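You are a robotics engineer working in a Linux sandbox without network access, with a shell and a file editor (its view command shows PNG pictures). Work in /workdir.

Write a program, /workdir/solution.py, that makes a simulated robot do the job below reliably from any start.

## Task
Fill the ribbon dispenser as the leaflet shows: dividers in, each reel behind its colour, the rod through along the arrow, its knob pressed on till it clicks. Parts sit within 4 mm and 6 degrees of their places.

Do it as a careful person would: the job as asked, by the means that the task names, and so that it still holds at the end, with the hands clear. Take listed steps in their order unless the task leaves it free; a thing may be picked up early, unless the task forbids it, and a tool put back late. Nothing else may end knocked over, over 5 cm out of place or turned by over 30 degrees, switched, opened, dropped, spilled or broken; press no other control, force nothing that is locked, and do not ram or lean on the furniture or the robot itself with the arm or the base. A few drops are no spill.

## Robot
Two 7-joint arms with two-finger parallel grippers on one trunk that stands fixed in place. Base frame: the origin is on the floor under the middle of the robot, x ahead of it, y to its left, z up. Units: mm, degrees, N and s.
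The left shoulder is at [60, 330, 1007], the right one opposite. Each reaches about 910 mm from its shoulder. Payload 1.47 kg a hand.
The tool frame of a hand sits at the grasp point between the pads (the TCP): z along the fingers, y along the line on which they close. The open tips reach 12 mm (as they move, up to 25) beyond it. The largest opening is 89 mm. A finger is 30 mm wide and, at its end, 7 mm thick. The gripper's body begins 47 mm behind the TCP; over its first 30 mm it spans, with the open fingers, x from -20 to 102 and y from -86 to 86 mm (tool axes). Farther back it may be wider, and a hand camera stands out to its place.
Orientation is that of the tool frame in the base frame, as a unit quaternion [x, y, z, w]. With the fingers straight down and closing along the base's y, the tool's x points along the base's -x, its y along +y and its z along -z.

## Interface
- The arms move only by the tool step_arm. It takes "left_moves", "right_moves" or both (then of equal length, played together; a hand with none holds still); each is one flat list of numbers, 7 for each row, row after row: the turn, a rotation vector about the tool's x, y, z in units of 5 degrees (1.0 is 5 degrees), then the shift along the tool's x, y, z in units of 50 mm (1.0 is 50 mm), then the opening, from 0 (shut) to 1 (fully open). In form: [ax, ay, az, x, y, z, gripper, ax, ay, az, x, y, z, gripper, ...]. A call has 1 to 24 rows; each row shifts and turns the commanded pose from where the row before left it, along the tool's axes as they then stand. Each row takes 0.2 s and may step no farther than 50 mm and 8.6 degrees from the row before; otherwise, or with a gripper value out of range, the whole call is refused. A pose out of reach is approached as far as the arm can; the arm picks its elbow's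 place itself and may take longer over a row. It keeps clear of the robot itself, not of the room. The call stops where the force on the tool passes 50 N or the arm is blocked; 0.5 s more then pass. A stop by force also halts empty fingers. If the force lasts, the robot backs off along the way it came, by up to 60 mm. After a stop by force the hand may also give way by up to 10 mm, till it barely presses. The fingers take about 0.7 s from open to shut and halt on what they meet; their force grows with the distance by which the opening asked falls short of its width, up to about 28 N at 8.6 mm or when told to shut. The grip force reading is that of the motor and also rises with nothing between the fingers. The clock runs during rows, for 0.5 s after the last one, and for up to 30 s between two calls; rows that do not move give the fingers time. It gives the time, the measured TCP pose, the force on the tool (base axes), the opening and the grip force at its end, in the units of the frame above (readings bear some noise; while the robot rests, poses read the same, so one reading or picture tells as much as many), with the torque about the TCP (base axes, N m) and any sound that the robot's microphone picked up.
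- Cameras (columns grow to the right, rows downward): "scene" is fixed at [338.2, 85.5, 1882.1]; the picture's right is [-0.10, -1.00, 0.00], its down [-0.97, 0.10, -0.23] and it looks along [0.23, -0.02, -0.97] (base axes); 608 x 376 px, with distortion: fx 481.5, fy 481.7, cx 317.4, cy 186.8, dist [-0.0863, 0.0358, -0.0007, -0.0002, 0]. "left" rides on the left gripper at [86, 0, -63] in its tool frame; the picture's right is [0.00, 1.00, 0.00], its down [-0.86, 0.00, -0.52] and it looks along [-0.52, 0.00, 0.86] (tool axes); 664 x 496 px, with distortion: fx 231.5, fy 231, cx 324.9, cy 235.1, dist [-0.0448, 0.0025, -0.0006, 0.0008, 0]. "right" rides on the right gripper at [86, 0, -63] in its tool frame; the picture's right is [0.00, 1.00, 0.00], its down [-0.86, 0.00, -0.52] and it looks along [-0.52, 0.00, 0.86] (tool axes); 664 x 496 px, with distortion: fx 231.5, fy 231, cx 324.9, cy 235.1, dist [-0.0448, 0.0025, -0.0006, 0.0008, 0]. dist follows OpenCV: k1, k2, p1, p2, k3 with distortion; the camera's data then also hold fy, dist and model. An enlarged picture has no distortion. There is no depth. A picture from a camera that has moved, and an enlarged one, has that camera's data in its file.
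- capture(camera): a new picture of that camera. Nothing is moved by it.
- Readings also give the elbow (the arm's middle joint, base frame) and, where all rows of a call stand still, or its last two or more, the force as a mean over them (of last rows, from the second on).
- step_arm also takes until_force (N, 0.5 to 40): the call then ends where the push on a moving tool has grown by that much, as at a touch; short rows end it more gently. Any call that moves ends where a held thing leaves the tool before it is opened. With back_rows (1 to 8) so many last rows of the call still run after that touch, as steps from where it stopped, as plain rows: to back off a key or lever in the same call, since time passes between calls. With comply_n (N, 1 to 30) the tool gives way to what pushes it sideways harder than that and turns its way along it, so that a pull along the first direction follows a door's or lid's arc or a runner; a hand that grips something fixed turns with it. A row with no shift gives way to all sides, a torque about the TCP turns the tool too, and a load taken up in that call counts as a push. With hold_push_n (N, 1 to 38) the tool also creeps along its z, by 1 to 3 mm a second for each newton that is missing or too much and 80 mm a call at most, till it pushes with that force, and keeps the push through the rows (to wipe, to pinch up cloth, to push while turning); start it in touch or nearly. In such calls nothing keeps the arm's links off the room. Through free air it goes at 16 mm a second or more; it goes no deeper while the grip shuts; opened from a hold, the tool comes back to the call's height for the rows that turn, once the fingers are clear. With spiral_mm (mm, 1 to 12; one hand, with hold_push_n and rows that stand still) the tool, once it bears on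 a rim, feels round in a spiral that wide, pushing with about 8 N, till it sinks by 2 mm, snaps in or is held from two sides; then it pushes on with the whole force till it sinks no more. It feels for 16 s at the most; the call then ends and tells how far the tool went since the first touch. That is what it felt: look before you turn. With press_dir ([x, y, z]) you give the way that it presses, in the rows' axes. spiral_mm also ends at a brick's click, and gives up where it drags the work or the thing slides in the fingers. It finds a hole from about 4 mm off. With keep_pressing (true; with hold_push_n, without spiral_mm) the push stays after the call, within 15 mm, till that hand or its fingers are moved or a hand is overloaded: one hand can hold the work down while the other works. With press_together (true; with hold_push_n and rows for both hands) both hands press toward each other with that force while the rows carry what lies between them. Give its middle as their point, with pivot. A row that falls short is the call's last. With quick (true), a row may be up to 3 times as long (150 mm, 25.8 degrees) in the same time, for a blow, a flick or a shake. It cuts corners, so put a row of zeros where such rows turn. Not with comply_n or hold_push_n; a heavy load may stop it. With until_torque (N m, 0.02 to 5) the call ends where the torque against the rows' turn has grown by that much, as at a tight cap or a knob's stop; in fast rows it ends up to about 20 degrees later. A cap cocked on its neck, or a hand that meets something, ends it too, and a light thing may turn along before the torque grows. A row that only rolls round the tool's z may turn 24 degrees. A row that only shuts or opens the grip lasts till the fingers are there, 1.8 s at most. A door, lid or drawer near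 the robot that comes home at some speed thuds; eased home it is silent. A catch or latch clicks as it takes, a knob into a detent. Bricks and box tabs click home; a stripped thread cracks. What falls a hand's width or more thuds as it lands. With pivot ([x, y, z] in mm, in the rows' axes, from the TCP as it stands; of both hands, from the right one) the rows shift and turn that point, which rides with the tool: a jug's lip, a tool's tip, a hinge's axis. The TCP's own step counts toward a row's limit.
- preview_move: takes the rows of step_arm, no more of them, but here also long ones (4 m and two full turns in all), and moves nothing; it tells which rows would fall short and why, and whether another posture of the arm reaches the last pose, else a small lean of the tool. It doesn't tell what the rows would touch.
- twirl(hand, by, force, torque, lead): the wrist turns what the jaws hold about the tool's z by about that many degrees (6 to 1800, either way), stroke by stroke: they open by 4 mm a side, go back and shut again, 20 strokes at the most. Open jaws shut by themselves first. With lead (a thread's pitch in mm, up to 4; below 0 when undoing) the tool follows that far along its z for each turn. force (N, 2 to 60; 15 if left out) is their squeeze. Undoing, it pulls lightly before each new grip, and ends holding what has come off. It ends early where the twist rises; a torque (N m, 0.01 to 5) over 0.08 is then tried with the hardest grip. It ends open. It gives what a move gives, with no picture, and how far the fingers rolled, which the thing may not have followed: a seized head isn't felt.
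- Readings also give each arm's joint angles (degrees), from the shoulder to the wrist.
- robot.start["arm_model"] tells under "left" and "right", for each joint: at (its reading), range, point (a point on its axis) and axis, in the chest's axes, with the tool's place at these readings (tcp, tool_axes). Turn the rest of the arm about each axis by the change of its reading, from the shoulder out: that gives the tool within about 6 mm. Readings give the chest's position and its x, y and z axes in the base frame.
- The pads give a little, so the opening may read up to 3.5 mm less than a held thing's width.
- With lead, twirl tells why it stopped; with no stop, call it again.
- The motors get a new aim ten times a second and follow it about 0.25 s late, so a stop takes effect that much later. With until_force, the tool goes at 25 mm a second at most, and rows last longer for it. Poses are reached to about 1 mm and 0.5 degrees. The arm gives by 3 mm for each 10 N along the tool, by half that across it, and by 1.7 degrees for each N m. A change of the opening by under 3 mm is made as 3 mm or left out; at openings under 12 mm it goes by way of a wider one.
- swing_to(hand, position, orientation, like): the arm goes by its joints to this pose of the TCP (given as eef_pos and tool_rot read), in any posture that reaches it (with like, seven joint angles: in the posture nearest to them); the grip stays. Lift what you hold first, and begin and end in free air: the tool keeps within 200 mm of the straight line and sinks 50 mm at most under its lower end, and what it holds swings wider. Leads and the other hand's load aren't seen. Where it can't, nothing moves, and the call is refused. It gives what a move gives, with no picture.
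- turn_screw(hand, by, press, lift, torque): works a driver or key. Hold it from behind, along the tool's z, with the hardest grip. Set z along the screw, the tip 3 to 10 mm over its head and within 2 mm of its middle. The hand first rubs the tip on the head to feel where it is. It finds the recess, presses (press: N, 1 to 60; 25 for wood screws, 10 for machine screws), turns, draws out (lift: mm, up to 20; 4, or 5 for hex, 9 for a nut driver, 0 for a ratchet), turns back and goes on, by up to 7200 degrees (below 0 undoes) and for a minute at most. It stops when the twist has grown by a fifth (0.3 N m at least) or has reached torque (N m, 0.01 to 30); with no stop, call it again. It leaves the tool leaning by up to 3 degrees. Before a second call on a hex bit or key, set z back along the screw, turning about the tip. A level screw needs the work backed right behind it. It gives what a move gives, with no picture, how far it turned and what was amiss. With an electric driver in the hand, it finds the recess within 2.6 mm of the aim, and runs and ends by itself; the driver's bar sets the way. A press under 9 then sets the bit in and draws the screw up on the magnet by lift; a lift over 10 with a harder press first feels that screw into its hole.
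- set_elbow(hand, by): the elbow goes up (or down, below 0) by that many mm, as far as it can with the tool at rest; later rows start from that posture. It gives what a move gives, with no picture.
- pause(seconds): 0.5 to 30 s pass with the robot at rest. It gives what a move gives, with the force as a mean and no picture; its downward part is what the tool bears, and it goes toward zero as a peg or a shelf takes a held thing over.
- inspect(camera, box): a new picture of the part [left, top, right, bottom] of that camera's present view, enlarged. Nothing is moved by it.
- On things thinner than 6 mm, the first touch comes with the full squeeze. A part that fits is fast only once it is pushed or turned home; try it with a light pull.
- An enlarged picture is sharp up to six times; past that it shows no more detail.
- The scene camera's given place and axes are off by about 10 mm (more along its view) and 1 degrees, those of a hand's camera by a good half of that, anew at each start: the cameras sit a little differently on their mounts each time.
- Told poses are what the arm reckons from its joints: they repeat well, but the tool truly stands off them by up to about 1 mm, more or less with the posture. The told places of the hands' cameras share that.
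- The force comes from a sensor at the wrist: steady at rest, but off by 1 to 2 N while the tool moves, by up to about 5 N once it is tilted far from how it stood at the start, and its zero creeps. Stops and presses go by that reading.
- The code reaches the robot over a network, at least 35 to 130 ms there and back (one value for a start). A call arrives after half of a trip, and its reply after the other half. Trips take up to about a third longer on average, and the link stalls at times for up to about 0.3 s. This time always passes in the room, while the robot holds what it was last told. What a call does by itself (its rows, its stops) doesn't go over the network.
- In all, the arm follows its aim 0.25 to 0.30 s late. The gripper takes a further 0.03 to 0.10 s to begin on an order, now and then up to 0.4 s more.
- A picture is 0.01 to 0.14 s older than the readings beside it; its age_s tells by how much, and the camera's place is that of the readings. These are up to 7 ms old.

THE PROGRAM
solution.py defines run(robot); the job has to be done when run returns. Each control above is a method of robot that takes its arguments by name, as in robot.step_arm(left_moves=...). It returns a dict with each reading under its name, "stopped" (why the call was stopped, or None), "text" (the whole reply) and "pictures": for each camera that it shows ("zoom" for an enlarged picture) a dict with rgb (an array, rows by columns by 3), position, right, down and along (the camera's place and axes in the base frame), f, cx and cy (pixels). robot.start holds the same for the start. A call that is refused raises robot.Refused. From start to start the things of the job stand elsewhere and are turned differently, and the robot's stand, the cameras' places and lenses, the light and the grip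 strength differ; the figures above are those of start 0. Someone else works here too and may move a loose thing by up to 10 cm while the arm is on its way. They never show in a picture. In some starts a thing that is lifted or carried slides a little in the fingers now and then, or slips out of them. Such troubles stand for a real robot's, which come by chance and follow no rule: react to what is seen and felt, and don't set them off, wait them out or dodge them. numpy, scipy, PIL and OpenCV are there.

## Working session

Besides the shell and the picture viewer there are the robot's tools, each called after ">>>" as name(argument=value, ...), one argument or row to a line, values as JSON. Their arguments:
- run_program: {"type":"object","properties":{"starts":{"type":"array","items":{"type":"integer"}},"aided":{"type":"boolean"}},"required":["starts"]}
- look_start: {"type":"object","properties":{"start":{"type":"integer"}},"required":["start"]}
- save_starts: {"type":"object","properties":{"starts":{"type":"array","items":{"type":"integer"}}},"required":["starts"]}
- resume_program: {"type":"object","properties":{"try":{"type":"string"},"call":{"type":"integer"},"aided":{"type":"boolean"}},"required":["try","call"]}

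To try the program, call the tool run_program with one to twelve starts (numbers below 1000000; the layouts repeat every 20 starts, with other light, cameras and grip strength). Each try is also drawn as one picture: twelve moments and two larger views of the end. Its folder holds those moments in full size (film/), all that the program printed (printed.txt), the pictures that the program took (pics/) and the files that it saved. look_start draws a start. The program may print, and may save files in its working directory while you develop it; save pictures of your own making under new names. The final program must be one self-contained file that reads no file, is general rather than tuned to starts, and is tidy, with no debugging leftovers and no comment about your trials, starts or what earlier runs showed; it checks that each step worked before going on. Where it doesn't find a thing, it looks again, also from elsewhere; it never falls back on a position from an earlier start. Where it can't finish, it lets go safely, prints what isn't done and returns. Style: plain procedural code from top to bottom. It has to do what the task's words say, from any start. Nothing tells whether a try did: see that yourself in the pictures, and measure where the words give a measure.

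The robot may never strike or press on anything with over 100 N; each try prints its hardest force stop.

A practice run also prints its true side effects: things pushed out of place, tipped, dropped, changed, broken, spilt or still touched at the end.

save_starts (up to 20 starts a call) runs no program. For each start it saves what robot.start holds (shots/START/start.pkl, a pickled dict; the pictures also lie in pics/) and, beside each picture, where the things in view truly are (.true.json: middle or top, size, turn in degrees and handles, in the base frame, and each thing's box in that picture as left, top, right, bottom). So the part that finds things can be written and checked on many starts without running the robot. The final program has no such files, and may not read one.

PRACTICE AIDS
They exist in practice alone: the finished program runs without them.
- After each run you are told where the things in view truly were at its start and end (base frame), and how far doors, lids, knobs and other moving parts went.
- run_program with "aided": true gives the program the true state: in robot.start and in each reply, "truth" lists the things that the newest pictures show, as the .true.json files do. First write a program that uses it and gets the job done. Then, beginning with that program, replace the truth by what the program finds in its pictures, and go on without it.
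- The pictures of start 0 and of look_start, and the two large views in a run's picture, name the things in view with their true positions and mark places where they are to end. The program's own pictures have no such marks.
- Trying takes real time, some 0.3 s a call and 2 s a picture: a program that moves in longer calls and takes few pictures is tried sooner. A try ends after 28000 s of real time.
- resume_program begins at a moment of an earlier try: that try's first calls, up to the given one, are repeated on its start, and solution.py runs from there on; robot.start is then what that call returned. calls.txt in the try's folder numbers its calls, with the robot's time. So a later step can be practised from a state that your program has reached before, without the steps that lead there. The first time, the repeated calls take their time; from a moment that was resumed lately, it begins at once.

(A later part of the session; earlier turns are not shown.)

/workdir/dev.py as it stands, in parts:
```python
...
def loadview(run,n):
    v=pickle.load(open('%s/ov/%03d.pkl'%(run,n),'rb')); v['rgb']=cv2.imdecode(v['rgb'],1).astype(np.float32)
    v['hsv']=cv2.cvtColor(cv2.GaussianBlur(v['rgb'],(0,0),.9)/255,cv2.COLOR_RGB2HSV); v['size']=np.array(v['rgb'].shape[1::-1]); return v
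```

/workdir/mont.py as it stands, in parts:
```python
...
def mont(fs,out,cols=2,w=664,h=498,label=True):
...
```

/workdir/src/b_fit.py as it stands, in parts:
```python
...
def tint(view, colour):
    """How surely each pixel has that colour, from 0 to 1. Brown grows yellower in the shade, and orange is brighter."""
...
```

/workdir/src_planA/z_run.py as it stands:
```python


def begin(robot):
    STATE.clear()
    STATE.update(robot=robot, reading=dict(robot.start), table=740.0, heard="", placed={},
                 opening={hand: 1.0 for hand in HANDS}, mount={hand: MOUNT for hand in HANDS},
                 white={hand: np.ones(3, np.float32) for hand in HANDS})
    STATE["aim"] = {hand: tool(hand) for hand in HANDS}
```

```bash
cd /workdir; cat src/e_hand.py
```

```text
# ---------------------------------------------------------------- taking, carrying and putting down

def snags(m, opening, room):
    """How many points of the hand would be in the table, the leaflet or the wall, or low where there is no room."""
    points = apply(m, outposts(opening))
    x, y, z = points.T
    solid_hit = (z < STATE["table"] - 1) | (y > STATE["wall"]) | (x > STATE["back"] + 10 + (z - STATE["table"]) / 4)
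    return 100 * solid_hit.sum() + ((z < STATE["table"] + 65) & (x > STATE["front"] + 20) & ~room[cells(points)]).sum()


def alike(part, at, either_way):
    """The poses in which a part looks the same as at this one."""
    if part["kind"] == "divider":
        return [at, at @ ABOUT]
    level = at @ pose(turn=(-np.degrees(np.arctan2(at[2, 1], at[2, 2])), 0, 0))
    ends = (level, level @ ABOUT) if either_way else (level,)
    return [end @ pose(turn=(spin, 0, 0)) for end in ends for spin in range(0, 360, 20)]


def cost_of(hand, part, at, grip, width):
    """How awkward a grip is: what the hand may meet, how far it leans, and whether it has failed before."""
    m = at @ grip
    lean = lean_of(-m[:3, 2])
    if stretch(hand, m) > 630 or abs(m[2, 1]) > 0.6 or lean > 62:
        return 1000
    room = STATE["floor"] | (np.linalg.norm(GRID - at[:2, 3], axis=2) < part["across"] / 2 + 4)
    points = apply(inv(STATE["frame"]) @ m, outposts(width + 14))
    inside = (abs(apply(inv(STATE["frame"]), at[:3, 3])[:2]) < (HALF + 25, 30)).all()
    on_frame = not inside and (abs(points + (0, 0, 10)) < (HALF + 2, 39, 32)).all(1).any()
    failed = sum(norm((m - old)[:3, 3]) < 15 and norm(turn_of(inv(old) @ m)) < 25 for old in STATE["failed"])
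    return snags(m, width + 14, room) * (1 + 2 * (lean > 25)) + lean / 3 + 45 * on_frame + 20 * failed


def working_grips(part, at):
    """The grips with which a part can go straight into the frame; a reel in there is gripped amid its bay."""
    seat = STATE["frame"] @ part["seat"]
    x, y, _ = apply(inv(STATE["frame"]), at[:3, 3])
    between = part["kind"] == "reel" and abs(x) < HALF and abs(y) < 8 and abs(at[2, 0]) < 0.1
    aside = STATE["frame"][:3, 0] * (min(BAYS, key=lambda bay: abs(bay - x)) - x) * between
    return [(norm(turn_of(inv(seat) @ m)) / 20, part["hand"], m, inv(m) @ shifted(m @ part["grip"], aside), part["width"],
             None) for m in alike(part, at, part["kind"] == "reel") if m[2, 2] > 0.8]


def edge_grip(part, at, pitch, rest):
    """A grip across the part that keeps the fingers off the ground, both where it lies and in the way it is to rest."""
    depth = {"divider": 0, "reel": 11, "knob": 8}[part["kind"]]
    grip = grasp((0, 0, -8 * (part["kind"] == "divider")), 0, pitch, part["across"]) @ pose((0, 0, depth))
    for m in (at, rest):
        tips = apply(m @ grip, [(x, 0, tip_reach(part["across"])) for x in (-14, 14)])
        grip = inv(m) @ shifted(m @ grip, (0, 0, max(0, lowest(part["shape"], m) + 0.3 - tips[:, 2].min())))
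    return grip


def free_spot(hand, part, held, rest, start):
    """A pose on the bare mat, turned like rest, to which this hand can bring the part; its own hand has to reach it."""
    bare = STATE["mat"] & ~footprint(10)
    space = cv2.distanceTransform(np.uint8(bare), cv2.DIST_L2, 3)[::5, ::5] * CELL
    spots, space = GRID[::5, ::5][space > part["across"] / 2 + 14], space[space > part["across"] / 2 + 14]
    rest = shifted(rest, (0, 0, STATE["table"] - lowest(part["shape"], rest)))
    turns = sorted((pose(turn=(0, 0, yaw)) @ rest for yaw in range(0, 360, 30)),
                   key=lambda m: abs(twist(hand, shifted(m @ inv(held), start[:3, 3]))))
    for x, y in spots[np.argsort(np.linalg.norm(spots - start[:2, 3], axis=1) - 4 * np.minimum(space, 90))]:
        if not 330 < norm(from_shoulder(hand, pose((x, y, 1007)))) < 690:
            continue
        for at in (shifted(m, (x, y, 0)) for m in turns):
            m, later = at @ inv(held), at @ part["grip"]
            if at[2, 2] > 0.9 and (stretch(part["hand"], later) > 615 or snags(later, part["width"] + 20, bare)):
                continue
            if not snags(m, part["across"] + 14, bare) and reaches(hand, m) and reaches(hand, shifted(m, (0, 0, 80))):
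                return at
    return None


def passing_grips(part, at):
    """The grips with which a part can be stood on the mat; from a tight place it is first laid down there."""
    grips = []
    for m in alike(part, at, True) if part["kind"] != "rod" else ():
        for pitch in (0, 20, -20, 40, -35, 55, -70, 70, -90, 90):
            stands = -40 < pitch < 60
            rest = pose(turn=(0, 0 if stands else -90 * np.sign(pitch), 0))
            if lean_of(-(m @ aimed((0, 0, 0), 0, pitch))[:3, 2]) < 62:
                grips.append((50 - 25 * stands, m, edge_grip(part, m, pitch, rest), part["across"], rest))
        if part["kind"] == "reel":
            grips.append((25, m, grasp((0, 0, -3), 90, 0, 20), 20, pose()))
    return [(cost + 3 * (hand != part["hand"]), hand, *way) for cost, *way in grips for hand in HANDS]


def pick(part, grips):
    """Take the part by the best of these grips, and set it on the mat unless that is its working grip."""
    grips = sorted(((cost + cost_of(hand, part, m, grip, width), hand, m, grip, width, rest)
                    for cost, hand, m, grip, width, rest in grips), key=lambda g: g[0])
    for cost, hand, m, grip, width, rest in grips[:30]:
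        if cost < 130 and reaches(hand, m @ grip) and reaches(hand, shifted(m @ grip, (0, 0, 80))):
            spot = None if rest is None else free_spot(hand, part, inv(grip), rest, m)
            if rest is None or spot is not None:
                park(OTHER[hand])
                take(hand, part, m, grip, width)
                if spot is not None:
                    put_down(hand, spot)
                return
    raise RuntimeError(f"the {part['name']} lies where no hand can take it")


def take(hand, part, at, grip, width):
    """Look at the part from close by, go down beside it by feel, shut the fingers and check what they hold."""
    opening = width + (24 if width < 10 else 13)
    travel(hand, shifted(at @ grip, (0, 0, 65)), min(opening + 20, 89))
    view = look(hand, part["shape"], at, 20)
    at, share = fit([(view, part["shape"])], at, doubt(part, at, 4), part["colour"], COARSE, assembly(part["name"]))
    if share < 0.45:
        raise RuntimeError(f"the {part['name']} is not where it was")
    goal = at @ grip
    STATE["failed"].append(goal)
    go(hand, shifted(goal, (0, 0, 40)), opening=opening, rest=1)
    move(hand, goal, step=8, until_force=4)
    if tool(hand)[2, 3] - goal[2, 3] > 3.5:
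        raise RuntimeError(f"the fingers met something beside the {part['name']}")
    if abs(jaws(hand, 0) - width) > 3:
        raise RuntimeError(f"the fingers did not shut on the {part['name']}")
    held = inv(tool(hand)) @ at
    held[:3, :3], held[1, 3] = inv(grip)[:3, :3], inv(grip)[1, 3]
    STATE["held"][hand] = (part, held)
    STATE["failed"].pop()


def fetch(part):
    """End with the part in its own hand, in the grip that it needs."""
    for _ in range(4):
        at = find(part)
        if part["kind"] == "knob" and abs(at[2, 0]) < 0.6:
            at = face_hole(part, at)
        pick(part, working_grips(part, at) + passing_grips(part, at))
        if part["hand"] in STATE["held"]:
            return
    raise RuntimeError(f"the {part['name']} does not lie so that it can be put in")


def steer(hand, *poses, **options):
    """Move the held part through these poses. True if it got there."""
    part, held = STATE["held"][hand]
    width = reading(hand, "gripper_width")
    there = move(hand, *(at @ inv(held) for at in poses), **options)
    part["near"] = (tool(hand) @ held)[1, 3]
    if reading(hand, "gripper_width") < width - 2.5:
        del STATE["held"][hand]
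        raise RuntimeError(f"the {part['name']} slipped out")
    return there


def carry(hand, at):
    """Bring the held part to above this pose, slowly and just clear of the things on the table."""
    part, held = STATE["held"][hand]
    way = [shifted(m, (0, 0, max(0, STATE["table"] + 70 - lowest(part["shape"], m)))) for m in (aim(hand) @ held, at)]
    if not steer(hand, *way, step=16):
        raise RuntimeError(f"the {part['name']} did not get to its place")


def regard(hand, views=()):
    """Measure how the part sits in the fingers now: it may have slid between the pads, and a long one turned."""
    part, held = STATE["held"][hand]
    now, closing = tool(hand), abs(held[1, :3])
    if part["kind"] != "divider" or not views:
        views = [*views, look(hand, part["shape"], now @ held, 12)]
    down = now[:3, :3].T @ (0, 0, -1)
    turns = {"rod": (0, -2.5, 2.5, -5, 5, -7.5, 7.5, -10, 10), "divider": (0, -10, 10)}.get(part["kind"], (0,))
    tries = [now @ pose(down * slide + (0, 0, 12), (0, turn, 0)) @ pose((0, 0, -12)) @ held
             for slide in (0, 4) for turn in turns]
    freedom = (*3.2 - 3 * closing, *0.25 + 4 * closing * (len(turns) > 1))
    at, share = best_fit([(view, part["shape"]) for view in views], tries, freedom, part["colour"], assembly(part["name"]))
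    if share < 0.3:
        raise RuntimeError(f"the {part['name']} does not sit in the fingers as it should")
    STATE["held"][hand] = (part, inv(now) @ at)


def release(hand, spare=12):
    STATE["held"].pop(hand, None)
    jaws(hand, min(reading(hand, "gripper_width") + spare, 89))
    move(hand, shifted(aim(hand), (0, 0, 70)), step=15, rest=0)


def put_down(hand, spot):
    """Lower the held part on to the spot by feel, and let go."""
    carry(hand, spot)
    if STATE["held"][hand][0]["kind"] != "divider" or reading(hand, "gripper_width") > 10:
        regard(hand)
    if steer(hand, shifted(spot, (0, 0, 20)), step=10, until_force=4, rest=0):
        steer(hand, shifted(spot, (0, 0, -3)), step=3, until_force=2.5)
    release(hand)


def let_go():
    """After a trouble: put down whatever is held, free the fingers and take the hands away."""
    for hand in sorted(HANDS, key=lambda h: h in STATE["held"]):
        if hand in STATE["held"]:
            part, held = STATE["held"][hand]
            at = aim(hand) @ held
            rest = pose(turn=(0, 0 if abs(at[2, 0]) < 0.7 else -90 * np.sign(at[2, 0]), 0))
            spot = None if part["kind"] in ("rod", "frame") else free_spot(hand, part, held, rest, at)
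            try:
                if spot is not None:
                    put_down(hand, spot)
            except RuntimeError as trouble:
                print(trouble)
        if hand in STATE["held"]:
            move(hand, shifted(aim(hand), (0, 0, STATE["table"] - aim(hand)[2, 3])), step=5, until_force=3)
        if aim(hand)[2, 3] < STATE["table"] + 160:
            release(hand)
        park(hand)
```

```bash
cd /workdir; cat src/f_steps.py src/z_run.py
```

```text
# ---------------------------------------------------------------- the steps of the job

def find_frame():
    """Search for the frame; its x stays at the end that it was nearer to."""
    part = new_part("frame", "frame", 0, STATE["frame"][1, 3])
    at = find(part)
    at = at if at[:3, 0] @ STATE["frame"][:3, 0] > 0 else at @ ABOUT
    STATE["frame"], STATE["seated"]["frame"] = pose(at[:3, 3], (0, 0, bearing(at[:3, 0]))), part


def workplace(rod):
    """Where the frame is filled: between the trays, arrow to the right, its line passing beside the rod's forks."""
    room = STATE["mat"] | footprint(20)
    band = room[abs(GRID[:, 0, 0] - STATE["front"] - 190) < 110].mean(0) > 0.75
    walls, y = GRID[0, ~band, 1], STATE["frame"][1, 3]
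    middle = (walls[walls > y].min() + walls[walls < y].max()) / 2
    places = [pose((rod[0, 3] + x, middle + y, STATE["table"] + AXIS), (0, 0, -90))
              for x in (50, -55) for y in (0, -10, 10)]
    ends = [(KINDS[kind], pose((x, 0, 50))) for kind, x in (("divider", SLOTS[-1]), ("reel", BAYS[0]))]
    return min(places, key=lambda at: max(605, *(stretch(kind["hand"], at @ end @ kind["grip"]) for kind, end in ends)))


def move_frame(goal):
    """Grip the frame across, lift it just over the trays' rims, bring it to the goal and turn it there."""
    frame, part = STATE["frame"], STATE["seated"]["frame"]
    choices = [(hand, grasp((x, 0, -24), heading, 0, 74)) for x in (0, -25, 25, -50, 50, -75, 75)
               for hand in HANDS for heading in (0, 180)]
    for hand, grip in sorted(choices, key=lambda c: abs(c[1][0, 3]) + stretch(c[0], frame @ c[1]) / 20):
        turn = twist(hand, goal @ grip) - twist(hand, frame @ grip)
        if abs(turn) < 215 and abs(twist(hand, frame @ grip)) < 170 and all(reaches(hand, m @ grip) for m in (frame, goal)):
            break
    else:
        raise RuntimeError("no hand reaches the frame")
    park(OTHER[hand])
    travel(hand, shifted(frame @ grip, (0, 0, 130)), 89)
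    locate_frame(hand)
    frame = STATE["frame"]
    go(hand, shifted(frame @ grip, (0, 0, 50)), rest=1)
    if not move(hand, frame @ grip, step=10, until_force=5) or abs(jaws(hand, 0) - 74) > 3:
        raise RuntimeError("the fingers did not shut on the frame")
    STATE["held"][hand] = (part, inv(grip))
    lifted = shifted(frame, (0, 0, 18))
    steer(hand, lifted, shifted(lifted, (*(goal - frame)[:2, 3], 0)), shifted(goal, (0, 0, 18)), step=16)
    steer(hand, shifted(aim(hand) @ inv(grip), (0, 0, -19)), step=4, until_force=4)
    STATE["frame"] = pose((*(tool(hand) @ inv(grip))[:2, 3], goal[2, 3]), (0, 0, bearing((tool(hand) @ inv(grip))[:3, 0])))
    release(hand, 15)


def prepare():
    """Read the label and bring the frame to where it is filled. Gives the colours along the arrow."""
    survey()
    rod = find(new_part("rod", "rod", 0, 250))
    find_frame()
    if STATE["frame"][0, 1] < 0:
        STATE["frame"] = STATE["frame"] @ ABOUT
    STATE["workplace"] = workplace(rod)
    STATE["middle"] = STATE["workplace"][1, 3]
    label = read_label()
    if label is None:
        STATE["frame"] = STATE["frame"] @ ABOUT
        move_frame(STATE["workplace"])
        label = read_label()
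    if label is None:
        raise RuntimeError("the label can't be read")
    colours, arrow = label
    STATE["table"] = STATE["frame"][2, 3] - AXIS
    if arrow < 0:
        STATE["frame"] = STATE["frame"] @ ABOUT
    return colours[::int(arrow)]


def overview(hand):
    """See the whole frame from this hand's side; search for it if it is gone, and bring it back to its place."""
    for _ in range(5):
        off = inv(STATE["workplace"]) @ STATE["frame"]
        if norm(off[:2, 3]) > 30 or abs(off[1, 3]) > 12 or abs(bearing(off[:3, 0])) > 4:
            move_frame(STATE["workplace"])
        park(OTHER[hand])
        travel(hand, viewpoint(STATE["frame"][:3, 3], -90 * SIDE[hand], 25, 270, 18), 89)
        before = STATE["frame"]
        try:
            view = locate_frame(hand)
            if norm((STATE["frame"] - before)[:3, 3]) < 8:
                return view
        except RuntimeError:
            find_frame()
    raise RuntimeError("the frame does not stay in its place")


def check(hand, parts):
    """Look at the frame. A part counts as seated once it sits true in its place, and until it is plainly gone."""
    view = overview(hand)
    for part in parts:
        seat = STATE["frame"] @ part["seat"]
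        at, share = fit([(view, part["shape"])], seat, part["play"], part["colour"], COARSE[1:], assembly(part["name"]))
        off = inv(seat) @ at
        if share > 0.38 and norm(off[:3, 3]) < 3.2 and off[0, 0] > np.cos(np.radians(5.5)):
            if part["kind"] != "knob" or STATE["clicked"]:
                STATE["seated"][part["name"]] = part
        elif share < 0.25 and not STATE["threaded"]:
            STATE["seated"].pop(part["name"], None)


def insert_divider(part):
    """The left hand lowers it into its slot while the right one watches how it sits in the fingers."""
    fetch(part)
    carry("left", STATE["frame"] @ part["seat"])
    travel("right", viewpoint(apply(STATE["frame"] @ part["seat"], (0, 0, 20)), 90, 50, 230), 89)
    for shifts in ((0, 0.7, -0.7), (0, 1.2, -1.2)):
        steer("left", STATE["frame"] @ part["seat"] @ pose((0, 0, 28)), step=10, until_force=3)
        views = [locate_frame("left"), look("left", DIVIDER, STATE["frame"] @ part["seat"], 25)]
        STATE["frame"] = fit_frame(views, FINE)[0]
        regard("left", witness("right", DIVIDER, tool("left") @ STATE["held"]["left"][1])[1:])
        seat = STATE["frame"] @ part["seat"]
        for x in shifts:
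            steer("left", seat @ pose((x, 0, 20)), step=5, rest=1)
            steer("left", seat @ pose((x, 0, -1)), step=3, until_force=3)
            if (inv(seat) @ tool("left") @ STATE["held"]["left"][1])[2, 3] < 7:
                return release("left", 16)
    raise RuntimeError(f"the {part['name']} does not go into its slot")


def insert_reel(part):
    """The right hand sets it between the dividers, where the fingers have only a little room."""
    fetch(part)
    carry("right", STATE["frame"] @ part["seat"])
    at, share = fit_frame([look("right", FRAME, STATE["frame"])])
    if share < 0.45 or abs((inv(STATE["frame"]) @ at)[1, 3]) > 3:
        raise RuntimeError("the frame is not where it was")
    seat = STATE["frame"] @ part["seat"]
    for height in (50, 34):
        go("right", seat @ pose((0, 0, height)) @ part["grip"], step=8, until_force=4)
    regard("right")
    slid = (part["grip"] @ STATE["held"]["right"][1])[:3, 3]
    steer("right", seat @ pose((slid[0] - np.clip(slid[0], -1, 1), 0, -1)), step=4, until_force=3)
    if (inv(seat) @ tool("right") @ STATE["held"]["right"][1])[2, 3] > 7:
        raise RuntimeError(f"the {part['name']} does not go down between the dividers")
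    release("right", 11)


def rod_line(depth):
    """The rod's pose with its tip so far into the frame."""
    return STATE["frame"] @ pose((depth - HALF - ROD_LENGTH, 0, 0))


def clear_line(knob):
    """Lay the knob aside if it lies where the rod and the hand on it have to pass."""
    at = find(knob)
    x, y, _ = apply(inv(STATE["frame"]), at[:3, 3])
    if abs(y) < 42 and -HALF - ROD_LENGTH - 80 < x < 0:
        pick(knob, passing_grips(knob, at))


def start_rod(part):
    """The left hand threads the rod most of the way; the right one watches its tip, then that the frame stays put."""
    fetch(part)
    carry("left", rod_line(-25))
    for heights in ((35, 0), (0,), (0,), (0,)):
        for height in heights:
            if not steer("left", shifted(rod_line(-25), (0, 0, height)), step=8, until_force=3):
                raise RuntimeError("the rod met something before the frame")
            views, tip = [], apply(rod_line(-25), (ROD_LENGTH, 0, height))
            for heading, slope in ((65, 15), (50, 45)):
                places = [viewpoint(tip, heading + turn, slope, 240) for turn in (0, 6, 12, 18)]
                travel("right", max(places, key=lambda m: reaches("right", m)), 89)
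                views += witness("right", REEL, pose(tip))
            regard("left", views)
        travel("right", viewpoint(STATE["frame"][:3, 3], 90, 35, 290, 18))
        line, first = rod_line(0), watch_frame(STATE["frame"])
        seen, offset = first, STATE["frame"] @ inv(first)
        steer("left", line @ pose((-6, 0, 0)), step=8)
        for depth in (12, 50, 90, 130, 170, 205):
            there = steer("left", line @ pose((depth, 0, 0)), step=8, until_force=5)
            before, seen = seen, watch_frame(seen)
            if not there or norm((seen - before)[:3, 3]) > 7:
                break
        STATE["frame"] = offset @ seen
        if (inv(rod_line(0)) @ tool("left") @ STATE["held"]["left"][1])[0, 3] > 150:
            STATE["threaded"] = True
            return release("left", 16)
        steer("left", rod_line(-25), step=10)
        STATE["frame"] = offset @ watch_frame(seen)
    raise RuntimeError("the rod does not go through")


def watch_frame(before):
    """The frame as the right camera sees it now; the rod may have pushed or pulled it along."""
    view = look("right", FRAME, before, 40)
    tries = [before @ pose((x, 0, 0)) for x in (0, 8, -8, 16, -16, 24, 32, 40)]
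    at, share = best_fit([(view, FRAME)], tries, (4, 4, 1, 0.15, 0.15, 3), "frame", assembly("frame"))
    return at if share > 0.5 else before


def behind_head(depth):
    """The tool pose at which the shut left fingers just touch the rod's head."""
    return rod_line(depth) @ grasp((-18 - 15, 0, -9), 180, 0, 0)


def insert_rod(part):
    """Thread the rod, then push it home with shut fingers, so that it finds the last hole by itself."""
    if not STATE["threaded"]:
        clear_line(part["knob"])
        start_rod(part)
        overview("left")
    travel("left", shifted(behind_head(135), (0, 0, 50)), 0)
    go("left", behind_head(135), step=10, until_force=4)
    move("left", behind_head(ROD_LENGTH + 0.5), step=8, until_force=6)
    move("left", shifted(aim("left"), (0, 10, 0)), shifted(aim("left"), (0, 10, 70)), step=15)


def press_knob(part):
    """The right hand presses the knob on till it snaps, against the left one behind the rod's head."""
    fetch(part)
    carry("right", STATE["frame"] @ part["seat"] @ pose((24, 0, 0)))
    travel("left", shifted(behind_head(ROD_LENGTH - 8), (0, 0, 50)), 0)
    go("left", behind_head(ROD_LENGTH - 8), behind_head(ROD_LENGTH), step=8)
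    steer("right", STATE["frame"] @ part["seat"] @ pose((24, 0, 0)), step=8, until_force=3)
    for _ in range(3):
        locate_frame("right")
        regard("right")
        seat, STATE["heard"] = STATE["frame"] @ part["seat"], ""
        idle = reading("right", "ft_force")[1]
        steer("right", seat @ pose((18, 0, 0)), step=5, rest=1)
        for gap in range(3, -30, -3):
            steer("right", seat @ pose((gap, 0, 0)), step=2, until_force=25)
            if "snap" in STATE["heard"] or abs(reading("right", "ft_force")[1] - idle) > 26:
                break
        if "snap" in STATE["heard"]:
            STATE["clicked"] = True
            move("left", behind_head(ROD_LENGTH - 25), step=4)
            travelled = (inv(seat) @ tool("right") @ STATE["held"]["right"][1])[0, 3]
            STATE["frame"] = STATE["frame"] @ pose((travelled, 0, 0))
            return release("right", 16)
        steer("right", seat @ pose((24, 0, 0)), step=5)
        steer("right", seat @ pose((24, 0, 0)))
    raise RuntimeError("the knob does not click")


def begin(robot):
    STATE.clear()
    STATE.update(robot=robot, reading=dict(robot.start), heard="", table=740.0, front=380, middle=0, seated={}, held={},
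                 failed=[], threaded=False, clicked=False, frame=pose((500, 0, 776), (0, 0, -90)),
                 mat=np.zeros(GRID.shape[:2], bool), floor=np.zeros(GRID.shape[:2], bool),
                 opening={hand: 1.0 for hand in HANDS}, mount={hand: MOUNT for hand in HANDS},
                 white={hand: np.ones(3, np.float32) for hand in HANDS})
    STATE["aim"] = {hand: tool(hand) for hand in HANDS}


def persist(step, *arguments):
    """Do a step; after a trouble, let go and begin it anew."""
    for _ in range(6):
        try:
            return step(*arguments)
        except (RuntimeError, STATE["robot"].Refused) as trouble:
            print(f"Trouble: {trouble}.")
            let_go()
    raise RuntimeError("too many troubles")


def install(parts):
    """Put in the first part that is missing, and look whether it and those before it sit in their places."""
    steps = {"divider": insert_divider, "reel": insert_reel, "rod": insert_rod, "knob": press_knob}
    index, part = next((i, part) for i, part in enumerate(parts) if part["name"] not in STATE["seated"])
    try:
        steps[part["kind"]](part)
    except (RuntimeError, STATE["robot"].Refused) as trouble:
        print(f"Trouble: {trouble}.")
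        let_go()
    persist(check, part["hand"], parts[:index + 1])
    return part


def run(robot):
    begin(robot)
    parts = []
    try:
        for hand in HANDS:
            park(OTHER[hand])
            calibrate(hand)
        colours = persist(prepare)
        left, right = STATE["middle"] + 260, STATE["middle"] - 270
        parts += [new_part(f"divider {n}", "divider", x, left) for n, x in enumerate(SLOTS[::-1], 1)]
        parts += [new_part(f"{colour} reel", "reel", x, right, colour=colour) for colour, x in zip(colours, BAYS)]
        knob = new_part("knob", "knob", HALF + 10.5, left)
        parts += [new_part("rod", "rod", -HALF, left, knob=knob), knob]
        persist(overview, "left")
        tries = []
        while any(part["name"] not in STATE["seated"] for part in parts):
            tries.append(install(parts)["name"])
            if tries.count(tries[-1]) > 6:
                raise RuntimeError(f"the {tries[-1]} does not go into its place")
        let_go()
        print("The dispenser is filled.")
    except (RuntimeError, robot.Refused) as trouble:
        undone = [part["name"] for part in parts if part["name"] not in STATE["seated"]] or ["everything"]
        print(f"Stopped: {trouble}. Not done: {', '.join(undone)}.")
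```

```bash
cd /workdir; cat dev.py devrun.py rep.py lg.sh res.py lint.py; cat treach.py
```

```text
"""development helpers: loads src/*.py into one namespace"""
import glob,pickle,sys,time,types,os,linecache
from mont import mont
def source(): return ''.join(open(f).read() for f in sorted(glob.glob('/workdir/src/*.py')))
sol=types.ModuleType('sol'); _s=source(); linecache.cache['sol']=(len(_s),None,_s.splitlines(True),'sol'); exec(compile(_s,'sol','exec'),sol.__dict__)
globals().update({k:v for k,v in sol.__dict__.items() if not k.startswith('__')})
np.set_printoptions(precision=2,suppress=True,linewidth=200)
def overlay(v,items,scale=1):
    a=np.clip(v['rgb'],0,255).astype(np.uint8)[...,::-1].copy()
    if scale!=1: a=cv2.resize(a,None,fx=scale,fy=scale,interpolation=cv2.INTER_CUBIC)
    for s,M,*o in items:
        P,u,n,out=sol.seen_edges(v,s,M,list(o[0] if o else [])+list(v.get('hidden by',[])))
        for p,m,k in zip(u,n,out):
            t=m[::-1]*[1,-1]*1.5; p=(p+.5)*scale-.5
            cv2.line(a,tuple(((p-t)*16).astype(int)),tuple(((p+t)*16).astype(int)),(255,0,255) if k else (255,255,0),1,cv2.LINE_AA,4)
    return a
def fmt(M): return '[%.1f %.1f %.1f|%.1f %.1f %.1f]'%(*M[:3,3],*Rotation.from_matrix(M[:3,:3]).as_euler('xyz',degrees=True))
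def fmte(M): return '[%.2f %.2f %.2f|%.2f %.2f %.2f]'%(*M[:3,3],*turn_of(M))
D={'n':0,'fit':0,'truth':[],'f':None,'views':{}}
def log(*a):
    if D['f'] is None: D['f']=open('log.txt','w',buffering=1)
    print(*a,file=D['f'])
def name_of(s): return next((k for k in('FRAME','DIVIDER','REEL','ROD','KNOB') if getattr(sol,k) is s),'shape')
def caller():
    return next(sys._getframe(k).f_code.co_name for k in range(3,9) if sys._getframe(k).f_code.co_name not in('go','steer','f','jaws','move'))
def hook():
    import warnings; warnings.simplefilter('ignore'); cv2.setNumThreads(1)
    o=dict(sol.__dict__); os.makedirs('ov',exist_ok=True)
    def call(name,**kw):
        r=o['call'](name,**kw); D['n']+=1
        if r.get('truth') is not None and r.get('pictures'): 
            D['truth']=r['truth']; K=D.setdefault('known',[])
            for t in r['truth']:
                same=[k for k in K if k[0]==t['name']]; c=np.array(t['centre']); row=[t['name'],c,t.get('yaw'),t.get('tilt')]
                k=min(same,key=lambda k:norm(k[1]-c)) if same else None
                if k is None or norm(k[1]-c)>4:
                    if k is not None and 'divider' not in t['name']: K[:]=[u for u in K if u is not k]
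                    K.append(row); log('   TRUE',D['n'],t['name'],t['centre'],t.get('yaw'),t.get('tilt'),'new' if k is None else 'was %s'%k[1])
        if r.get('stopped') or 'sound' in r.get('text','').lower() or 'heard' in r.get('text','').lower(): log('   ! call',D['n'],r.get('stopped'),[l for l in r['text'].splitlines() if 'sound' in l.lower() or 'heard' in l.lower()])
        return r
    def move(hand,*goals,**kw):
        ok=o['move'](hand,*goals,**kw); M=tool(hand); j=reading(hand,'joint angles')
        e=''
        if goals: e='err %s %s'%(M[:3,3]-goals[-1][:3,3],turn_of(M@inv(goals[-1])))
        log(' c%d %s %s:'%(D['n'],caller(),hand[0]),M[:3,3].round(1),'h%.0f'%wrap(heading_of(M)),e,'w',reading(hand,'gripper_width'),'F',reading(hand,'ft_force'),'j',np.round(j).astype(int),'' if ok else 'STOP')
        return ok
    def look(hand,*a,**kw):
        v=o['look'](hand,*a,**kw); v['n']=D['n']; v['truth']=D['truth']; v['hand']=hand
        pickle.dump({**v,'rgb':cv2.imencode('.png',np.clip(v['rgb'],0,255).round().astype(np.uint8))[1],'hsv':None,'tints':{},'state':{k:STATE.get(k) for k in('front','back','wall','table','frame','middle','workplace')},'seated':[(p['name'],p['kind'],p['seat']) for p in STATE['seated'].values()],'tool':tool(hand),'w':reading(hand,'gripper_width')},open('ov/%03d.pkl'%D['n'],'wb'))
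        return v
    def fit(sights,at,freedom,colour,spreads,others=()):
        M,q=o['fit'](sights,at,freedom,colour,spreads,others); who=sys._getframe(1).f_code.co_name
        who=sys._getframe(2).f_code.co_name if who in('<genexpr>','fit_frame') else who
        if who in('best_fit','recognise'): return M,q
        if who=='check': D.setdefault('chk',[]).append('%.2f/%.1f'%(q,norm((inv(at)@M)[:3,3]))); return M,q
        return report(who,sights,at,colour,others,M,q)
    def best_fit(sights,guesses,freedom,colour,others=()):
        M,q=o['best_fit'](sights,guesses,freedom,colour,others); return report(sys._getframe(1).f_code.co_name,sights,guesses[0],colour,others,M,q)
    def recognise(views,part,poses):
        M,q=o['recognise'](views,part,poses); return report('recognise',[(v,part['shape']) for v in views],poses[0],part['colour'],sol.assembly(part['name']),M,q)
    def report(who,sights,at,colour,others,M,q):
        D['fit']+=1; nm=name_of(sights[0][1])
        key={'FRAME':'frame','DIVIDER':'divider','REEL':colour+' satin','ROD':'ribbon rod','KNOB':'knob'}.get(nm,'?')
        c=apply(M,[(0,0,-8) if nm=='FRAME' else (0,0,-3) if nm=='DIVIDER' else (118.5,0,0) if nm=='ROD' else (0,0,0)])[0]
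        T=sorted([t for t in sights[-1][0].get('truth') or [] if key in t['name']],key=lambda t:norm(t['centre']-c))
        log(' fit%d %s %s pics %s q%.2f'%(D['fit'],who,nm,[v['n'] for v,_ in sights],q),fmt(M),'moved',fmte(inv(at)@M),('vs truth %s yaw %s tilt %s'%((c-T[0]['centre']).round(1),T[0].get('yaw'),T[0].get('tilt'))) if T else '')
        for v,s in sights: cv2.imwrite('ov/f%03d_%03d.jpg'%(D['fit'],v['n']),overlay(v,[(s,M,others)]))
        return M,q
    sol.call,sol.move,sol.look,sol.fit,sol.best_fit,sol.recognise=call,move,look,fit,best_fit,recognise
    def loud(*a): print(*a); log('PRINT',*a)
    sol.print=loud
    def traced(n):
        def f(*a,**k):
            log('>>',n,*[x['name'] if isinstance(x,dict) and 'name' in x else x for x in a if isinstance(x,(str,dict))]); r=o[n](*a,**k)
            if n=='read_label': log('<<',n,r)
            if n=='check': log('<< check',len(STATE['seated'])-1,*D.pop('chk',[]))
            if n=='survey': log('<<',[(k,round(STATE[k])) for k in('front','back','wall')])
            if n in('workplace','free_spot','find','face_hole'): log('<<',n,None if r is None else fmt(r))
            return r
        return f
    for n in('survey','find','read_label','workplace','move_frame','check','insert_divider','insert_reel','insert_rod','clear_line','take','free_spot','put_down','let_go','face_hole','start_rod','press_knob'): setattr(sol,n,traced(n))
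    globals().update(call=call,move=move,look=look,fit=fit)
def loadview(run,n):
    v=pickle.load(open('%s/ov/%03d.pkl'%(run,n),'rb')); v['rgb']=cv2.imdecode(v['rgb'],1).astype(np.float32)
    v['hsv']=cv2.cvtColor(cv2.GaussianBlur(v['rgb'],(0,0),.9)/255,cv2.COLOR_RGB2HSV); v['size']=np.array(v['rgb'].shape[1::-1]); return v
import sys; sys.path.insert(0,'/workdir')
import dev; dev.hook()
def run(robot): dev.sol.run(robot)
import glob,re
def rep(a,b,count=1):
    hits=[f for f in glob.glob('/workdir/src/*.py') if a in open(f).read()]
    assert len(hits)==1,(hits,a)
    s=open(hits[0]).read(); assert count!=1 or s.count(a)==1,(s.count(a),a)
    open(hits[0],'w').write(s.replace(a,b))
def fn(name,new):
    """replace a whole function ('' deletes it)"""
    for f in glob.glob('/workdir/src/*.py'):
        s=open(f).read(); m=re.search(r'^def %s\(.*?(?=^\S|\Z)'%name,s,re.S|re.M)
        if m:
            tail=re.search(r'\n*\Z',m.group(0)).group(0)
            open(f,'w').write(s[:m.start()]+(new.strip('\n')+tail if new else '')+s[m.end():]); return
    raise KeyError(name)
#!/bin/bash
# lg.sh RUN START FROM TO : compact log
awk "/$3/,/${4:-ZZZZ}/" /workdir/runs/$(printf %03d $1)_start$2/log.txt | grep -v -E '^ c[0-9]+ (travel|calibrate|release) ' | sed 's/the force on the tool changed.*got/F/; s/ j \[.*\]//; s/\] \[[^]]*\] w/] w/; s/ moved \[[^]]*\]//; s/ vs truth/ vs/; s/  */ /g' | cut -c1-${W:-170}
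"""summary of a run from the logs"""
import sys,glob,re
for d in sorted(glob.glob('/workdir/runs/%03d_*'%int(sys.argv[1])),key=lambda d:int(d.split('start')[1])):
    L=open(d+'/log.txt').read()
    print(d.split('_')[1],open(d+'/calls.txt').read().splitlines()[-1].split()[:2],re.findall(r'PRINT (.*)',L))
import dev,ast,builtins
src=dev.source(); t=ast.parse(src)
names=set(dev.sol.__dict__)|set(dir(builtins))
used={n.id for n in ast.walk(t) if isinstance(n,ast.Name) and isinstance(n.ctx,ast.Load)}
for f in t.body:
    if isinstance(f,ast.FunctionDef):
        st={n.id for n in ast.walk(f) if isinstance(n,ast.Name) and not isinstance(n.ctx,ast.Load)}
        loc=st|{a.arg for n in ast.walk(f) if isinstance(n,ast.arguments) for a in n.args+n.kwonlyargs+[x for x in(n.vararg,n.kwarg) if x]}|{n.name for n in ast.walk(f) if isinstance(n,ast.ExceptHandler)}
        ld={n.id for n in ast.walk(f) if isinstance(n,ast.Name) and isinstance(n.ctx,ast.Load)}
        if ld-loc-names: print('undefined',f.name,ld-loc-names)
        if loc-ld-{'_'}: print('unused local',f.name,loc-ld-{'_'})
        if loc&set(dev.sol.__dict__): print('shadow',f.name,loc&set(dev.sol.__dict__))
        if f.name not in used and f.name!='run': print('unused',f.name)
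for i,l in enumerate(src.splitlines(),1):
    if len(l)>120: print('long',i,len(l),l.strip()[:50])
print(len(src.splitlines()),'lines')
import dev,json,glob,pickle,types
from dev import *
S=sol.STATE
def things(s):
    T={}
    for f in glob.glob('shots/%d/**/*.true.json'%s,recursive=True):
        d=json.load(open(f)); 
        for t in (d if isinstance(d,list) else d.get('things',d)): T[t['name']+('%d'%t['centre'][1] if 'divider' in t['name'] else '')]=t
    return T
def setup(s):
    st=pickle.load(open('shots/%d/start.pkl'%s,'rb')); sol.begin(types.SimpleNamespace(start=st,Refused=KeyError)); return things(s)
if __name__=='__main__':
  for s in range(20):
    T=setup(s)
    if 'ribbon rod' not in T: print(s,'no rod',list(T)); continue
    rod=T['ribbon rod']['centre']; reels=[t['centre'] for n,t in T.items() if 'satin' in n]
    ry=max(r[1] for r in reels) if reels else rod[1]-520
    mid=((rod[1]-140)+(ry+50))/2
    places=[pose((rod[0]+x,mid+y,776),(0,0,-90)) for x in(50,-55) for y in(0,-10,10)]; ends=[(KINDS[k],pose((x,0,50))) for k,x in(("divider",76),("reel",-95))]
    F=S['frame']=min(places,key=lambda at:max(605,*(stretch(k["hand"],at@e@k["grip"]) for k,e in ends))); P={}
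    for h in HANDS: P['ov'+h[0]]=(h,viewpoint(F[:3,3],-90*SIDE[h],25,270,18))
    for x in(-76,76):
        P['div%d'%x]=('left',F@pose((x,0,60))@KINDS['divider']['grip']); P['divlow%d'%x]=('left',F@pose((x,0,0))@KINDS['divider']['grip']); P['wit%d'%x]=('right',viewpoint(apply(F,(x,0,20)),90,50,230))
    for x in(-95,95):
        for z in(0,60): P['reel%d_%d'%(x,z)]=('right',F@pose((x,0,z))@KINDS['reel']['grip'])
    for d in(-25,205): P['rod%d'%d]=('left',rod_line(d)@KINDS['rod']['grip'])
    for z in(0,35):
        tip=apply(rod_line(-25),(ROD_LENGTH,0,z))
        for hd,sl in((65,15),(50,45)): P['tip%d_%d_%d'%(hd,sl,z)]=('right',viewpoint(tip,hd,sl,240))
    P['watch']=('right',viewpoint(F[:3,3],90,35,290,18)); P['knobin']=('right',F@pose((155,0,0))@KINDS['knob']['grip'])
    P['knobpick']=('right',pose((rod[0]-59,rod[1]-40,762),(0,0,-90))@KINDS['knob']['grip'])
    bad=[k+('(s%d)'%stretch(h,m)) for k,(h,m) in P.items() if not(reaches(h,m) and posture(h,shifted(m,(0,0,max(0,905-m[2,3])))) is not None)]
    print(s,int(F[0,3]-rod[0]),F[:2,3].round(),'maxs %d'%max(stretch(h,m) for k,(h,m) in P.items() if k!='knobpick'),*bad)
```

```bash
cd /workdir; python res.py 14 | cut -c1-420; grep -h -B1 -A0 "orange reel does not sit" runs/014_start{2,3,10,12}/log.txt | cut -c1-200 | head -30; cat tcol.py | head -40; cat mont.py
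```

```text
start0 ['557', '963.3'] ['Trouble: the left arm does not reach [759. 216. 814.].', 'Trouble: the left arm does not reach [760. 215. 814.].', 'Trouble: the left arm does not reach [759. 216. 814.].', 'Trouble: the left arm does not reach [760. 216. 814.].', 'Trouble: the left arm does not reach [760. 216. 814.].', 'Trouble: the left arm does not reach [759. 216. 814.].', 'Trouble: the left arm does not reach [759. 216
start2 ['543', '905.0'] ['Trouble: the orange reel does not sit in the fingers as it should.', 'Trouble: the orange reel does not sit in the fingers as it should.', 'Trouble: the orange reel does not sit in the fingers as it should.', 'Trouble: the orange reel does not sit in the fingers as it should.', 'Trouble: the orange reel does not sit in the fingers as it should.', 'Trouble: the orange reel does not sit in the
start3 ['544', '939.3'] ['Trouble: the orange reel does not sit in the fingers as it should.', 'Trouble: the orange reel does not sit in the fingers as it should.', 'Trouble: the orange reel does not sit in the fingers as it should.', 'Trouble: the orange reel does not sit in the fingers as it should.', 'Trouble: the orange reel does not sit in the fingers as it should.', 'Trouble: the orange reel does not sit in the
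start4 ['567', '974.6'] ['Trouble: the right arm does not reach [ 717. -118.  814.].', 'Trouble: the right arm does not reach [ 717. -118.  814.].', 'Trouble: the right arm does not reach [ 717. -118.  814.].', 'Trouble: the right arm does not reach [ 717. -118.  814.].', 'Trouble: the right arm does not reach [ 717. -118.  814.].', 'Trouble: the right arm does not reach [ 717. -118.  814.].', 'Trouble: the right arm
start7 ['604', '982.2'] ['Trouble: the rod is not to be found.', 'Trouble: the knob did not get to its place.', 'the knob did not get to its place', 'Trouble: the fingers met something beside the knob.', 'Trouble: the fingers met something beside the knob.', 'Trouble: the fingers met something beside the knob.', 'Trouble: the fingers met something beside the knob.', 'Trouble: the knob did not get to its place.', 'the
start10 ['559', '950.1'] ['Trouble: the divider 5 slipped out.', 'Trouble: the orange reel does not sit in the fingers as it should.', 'Trouble: the orange reel does not sit in the fingers as it should.', 'Trouble: the orange reel does not sit in the fingers as it should.', 'Trouble: the orange reel does not sit in the fingers as it should.', 'Trouble: the orange reel does not sit in the fingers as it should.', 'Trou
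start12 ['641', '1087.0'] ['Trouble: the orange reel does not sit in the fingers as it should.', 'Trouble: the orange reel is not to be found.', 'Trouble: the orange reel does not sit in the fingers as it should.', 'Trouble: the orange reel does not sit in the fingers as it should.', 'The dispenser is filled.']
start14 ['100', '150.0'] ['Trouble: the fingers did not shut on the frame.', 'Trouble: the frame is not where it was.', 'Trouble: the frame is not where it was.', 'Trouble: the frame is not where it was.', 'Trouble: the frame is not where it was.', 'Trouble: the frame is not where it was.', 'Stopped: too many troubles. Not done: divider 1, divider 2, divider 3, divider 4, divider 5, blue reel, yellow reel, red reel, 
 fit86 regard REEL pics [362] q0.24 [546.5 -69.3 809.8|-0.0 0.3 -89.7] moved [-0.44 0.05 -0.06|-0.00 0.09 0.01] vs truth [0.5 0.7 0.8] yaw 37.0 tilt 90
PRINT Trouble: the orange reel does not sit in the fingers as it should.
--
 fit92 regard REEL pics [390] q0.24 [546.4 -69.7 809.5|-0.2 0.1 -89.6] moved [-0.07 0.04 -0.07|-0.00 0.01 0.05] vs truth [0.4 0.3 0.5] yaw 4.0 tilt 90
PRINT Trouble: the orange reel does not sit in the fingers as it should.
--
 fit98 regard REEL pics [418] q0.19 [546.9 -70.0 810.1|-0.2 -0.2 -89.9] moved [-0.11 0.08 -0.25|-0.00 -0.02 -0.02] vs truth [-0.1 -0.   0.1] yaw -156.0 tilt 90
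PRINT Trouble: the orange reel does not sit in the fingers as it should.
--
 fit104 regard REEL pics [446] q0.17 [546.6 -63.0 800.9|-0.2 -0.0 -89.2] moved [-6.37 -0.02 -9.06|0.00 -0.02 -0.01] vs truth [-0.4  7.  -8.1] yaw -23.0 tilt 90
PRINT Trouble: the orange reel does not sit in the fingers as it should.
--
 fit110 regard REEL pics [474] q0.19 [546.4 -65.0 799.4|0.3 -0.1 -89.7] moved [-5.04 0.01 -9.90|0.00 0.02 -0.00] vs truth [ 0.4  5.  -8.6] yaw -17.0 tilt 90
PRINT Trouble: the orange reel does not sit in the fingers as it should.
--
 fit116 regard REEL pics [502] q0.26 [546.6 -69.0 810.2|-0.2 -0.2 -89.3] moved [0.09 0.05 -0.17|-0.00 -0.00 0.00] vs truth [0.6 0.  0.2] yaw -75.0 tilt 90
PRINT Trouble: the orange reel does not sit in the fingers as it should.
--
 fit122 regard REEL pics [530] q0.17 [546.3 -69.5 809.5|-0.2 -0.0 -89.7] moved [0.30 0.07 0.18|-0.00 -0.01 -0.01] vs truth [0.3 0.5 0.5] yaw -171.0 tilt 90
PRINT Trouble: the orange reel does not sit in the fingers as it should.
--
 fit84 regard REEL pics [363] q0.20 [488.5 -216.5 807.6|-0.3 -0.2 -89.8] moved [-0.62 0.08 -2.07|-0.00 0.00 -0.00] vs truth [-0.5  1.5  0.6] yaw -4.0 tilt 90
PRINT Trouble: the orange reel does not sit in the fingers as it should.
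--
 fit90 regard REEL pics [391] q0.21 [488.5 -216.9 809.0|-0.2 -0.1 -89.7] moved [-0.20 0.07 -0.37|-0.00 0.00 -0.04] vs truth [-0.5  1.1 -0. ] yaw -179.0 tilt 90
PRINT Trouble: the orange reel does not sit in the fingers as it should.
--
 fit96 regard REEL pics [419] q0.19 [488.6 -216.4 809.0|-0.1 -0.3 -89.9] moved [-0.04 0.07 -0.22|0.00 -0.04 -0.03] vs truth [-0.4  1.6  0. ] yaw -166.0 tilt 90
PRINT Trouble: the orange reel does not sit in the fingers as it should.
--
import dev,glob,pickle
from dev import *
rng=np.random.default_rng(0)
def tpose(t):
    c=np.array(t['centre']); n=t['name']
    if 'divider' in n and t['tilt']<4: return DIVIDER,pose(c+(0,0,3),(0,0,t['yaw'])),'divider'
    if 'knob' in n and abs(t['tilt']-90)<4: return KNOB,pose(c,(0,0,t['yaw']+90)),'knob'
    if 'frame' in n: return FRAME,pose(c+(0,0,8),(0,0,t['yaw'])),'frame'
    if 'ribbon rod' in n: return ROD,pose(c,(0,0,t['yaw']-90))@pose((-118.3,0,0)),'rod'
    if 'satin' in n and abs(t['tilt']-90)<4: return REEL,pose(c,(0,0,t['yaw']+90)),n.split()[0]
out={}
for run in sorted(glob.glob('runs/01[123]_*')):
    fs=sorted(glob.glob(run+'/ov/*.pkl'))[8:]
    for f in rng.choice(fs,min(len(fs),45),replace=False):
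        v=loadview(run,int(f.split('/')[-1][:-4]))
        things=[p for p in map(tpose,v['truth']) if p]
        eye=v['camera'][:3,3]
        for i,(s,M,k) in enumerate(things):
            if k=='frame': P=np.c_[rng.uniform(-108,108,40),rng.uniform(-22,22,40),np.full(40,-25.9)]
            elif k=='divider': P=np.c_[np.sign(apply(inv(M),eye)[0])*np.full(40,2.1),rng.choice([-1,1],40)*rng.uniform(9,22,40),rng.uniform(-6,8,40)]
            else:
                e=apply(inv(M),eye); a=np.arctan2(e[2],e[1])+rng.uniform(-.7,.7,40); r={'knob':11.1,'rod':11.1}.get(k,23.6); x=rng.uniform(-5,5,40)-9*(k=='rod'); P=np.c_[x,r*np.cos(a),r*np.sin(a)]
            W=apply(M,P); u=project(v,W); ok=((u>5)&(u<v['size']-5)).all(1)
            if k=='divider' and abs(unit(apply(inv(M),eye))[0])<.3: continue
            for s2,M2 in [(a,b) for a,b,_ in things]+v['hidden by']:
                ok[ok]=~blocked(s2,apply(inv(M2),W[ok]),apply(inv(M2),eye))
            if ok.sum()>12: out.setdefault(k,[]).append((*np.median(np.c_[wrap(sample(v['hsv'],u[ok][None])[0][:,0]-60)+60,sample(v['hsv'],u[ok][None])[0][:,1:]],0),int(run.split('start')[1])))
pickle.dump(out,open('my/col.pkl','wb'))
for k,a in out.items():
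    a=np.array(a); print(k,len(a),*[np.percentile(a[:,i],[1,5,50,95,99]) for i in range(3)])
import sys,cv2,numpy as np,glob
def mont(fs,out,cols=2,w=664,h=498,label=True):
    ims=[]
    for f in fs:
        a=cv2.imread(f) if isinstance(f,str) else f
        s=min(w/a.shape[1],h/a.shape[0]); b=np.zeros((h,w,3),np.uint8)
        a=cv2.resize(a,None,fx=s,fy=s,interpolation=cv2.INTER_AREA if s<1 else cv2.INTER_CUBIC)[:h,:w]; b[:a.shape[0],:a.shape[1]]=a
        if label and isinstance(f,str): cv2.putText(b,f.split('/')[-1][:-4],(4,14),0,.5,(0,255,255),1)
        ims.append(b)
    while len(ims)%cols: ims.append(np.zeros_like(ims[0]))
    cv2.imwrite(out,np.vstack([np.hstack(ims[i:i+cols]) for i in range(0,len(ims),cols)]))
if __name__=='__main__':
    run=glob.glob('/workdir/runs/%03d_*'%int(sys.argv[1]))[0]
    out=sys.argv[2]; cols=int(sys.argv[3])
    fs=[sorted(glob.glob(run+'/pics/%03d_*.png'%int(n)))[0] for n in sys.argv[4:]]
    w=min(664,1400//cols)
    mont(fs,out,cols,w,w*3//4)
```

```bash
cd /workdir; cat > t13.py <<'E'
import dev
from dev import *
ims=[]
for s,n in((2,362),(3,363)):
    v=loadview('runs/014_start%d'%s,n)
    ims+=[np.clip(v['rgb'],0,255).astype(np.uint8)[...,::-1], cv2.cvtColor(np.uint8(255*tint(v,'orange')),cv2.COLOR_GRAY2BGR)]
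    h=v['hsv']; m=(abs(h[...,0]-25)<14)&(h[...,1]>.7)
    print([np.percentile(h[m][:,i],[5,25,50,75,95]) for i in range(3)])
mont(ims,'my/a.png',4,350,262)
c=pickle.load(open('my/col.pkl','rb'))
for k in('orange','divider','knob','frame','rod','red','yellow'):
    a=np.array(c[k]); print(k,len(a),*[np.percentile(a[:,i],[1,5,50,95,99]) for i in range(3)],np.percentile(a[:,1]*a[:,2],[1,5,50,95,99]))
E
python t13.py
```

```text
[array([20.73, 23.19, 24.12, 24.71, 25.63]), array([0.73, 0.77, 0.78, 0.79, 0.87]), array([0.17, 0.3 , 0.48, 0.56, 0.6 ])]
[array([18.13, 21.08, 21.69, 22.56, 23.45]), array([0.73, 0.78, 0.78, 0.79, 0.87]), array([0.14, 0.26, 0.44, 0.48, 0.5 ])]
orange 87 [19.78 23.23 28.03 33.89 36.19] [0.44 0.5  0.65 0.76 0.78] [0.48 0.61 0.87 0.96 0.99] [0.28 0.38 0.56 0.67 0.72]
divider 434 [-82.35  -2.73  26.17  50.06 138.22] [0.35 0.43 0.59 0.72 0.78] [0.13 0.16 0.25 0.59 0.82] [0.06 0.09 0.14 0.41 0.58]
knob 114 [18.74 19.92 21.64 24.05 25.41] [0.18 0.35 0.42 0.49 0.53] [0.1  0.17 0.47 0.6  0.61] [0.04 0.07 0.19 0.25 0.26]
frame 181 [23.64 27.33 30.12 32.05 33.2 ] [0.3  0.33 0.44 0.48 0.54] [0.24 0.35 0.57 0.87 0.93] [0.13 0.14 0.24 0.37 0.4 ]
rod 102 [ 18.77  20.27  22.56  33.52 229.07] [0.08 0.19 0.4  0.51 0.52] [0.1  0.12 0.41 0.49 0.52] [0.03 0.03 0.16 0.22 0.25]
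red 143 [-5.14 -4.93 -3.74 -1.83  0.99] [0.5  0.62 0.69 0.74 0.75] [0.42 0.52 0.81 0.95 0.97] [0.25 0.34 0.55 0.67 0.69]
yellow 126 [35.38 43.87 54.57 64.1  67.22] [0.38 0.44 0.61 0.75 0.8 ] [0.22 0.33 0.89 0.98 0.99] [0.17 0.23 0.51 0.63 0.65]
```

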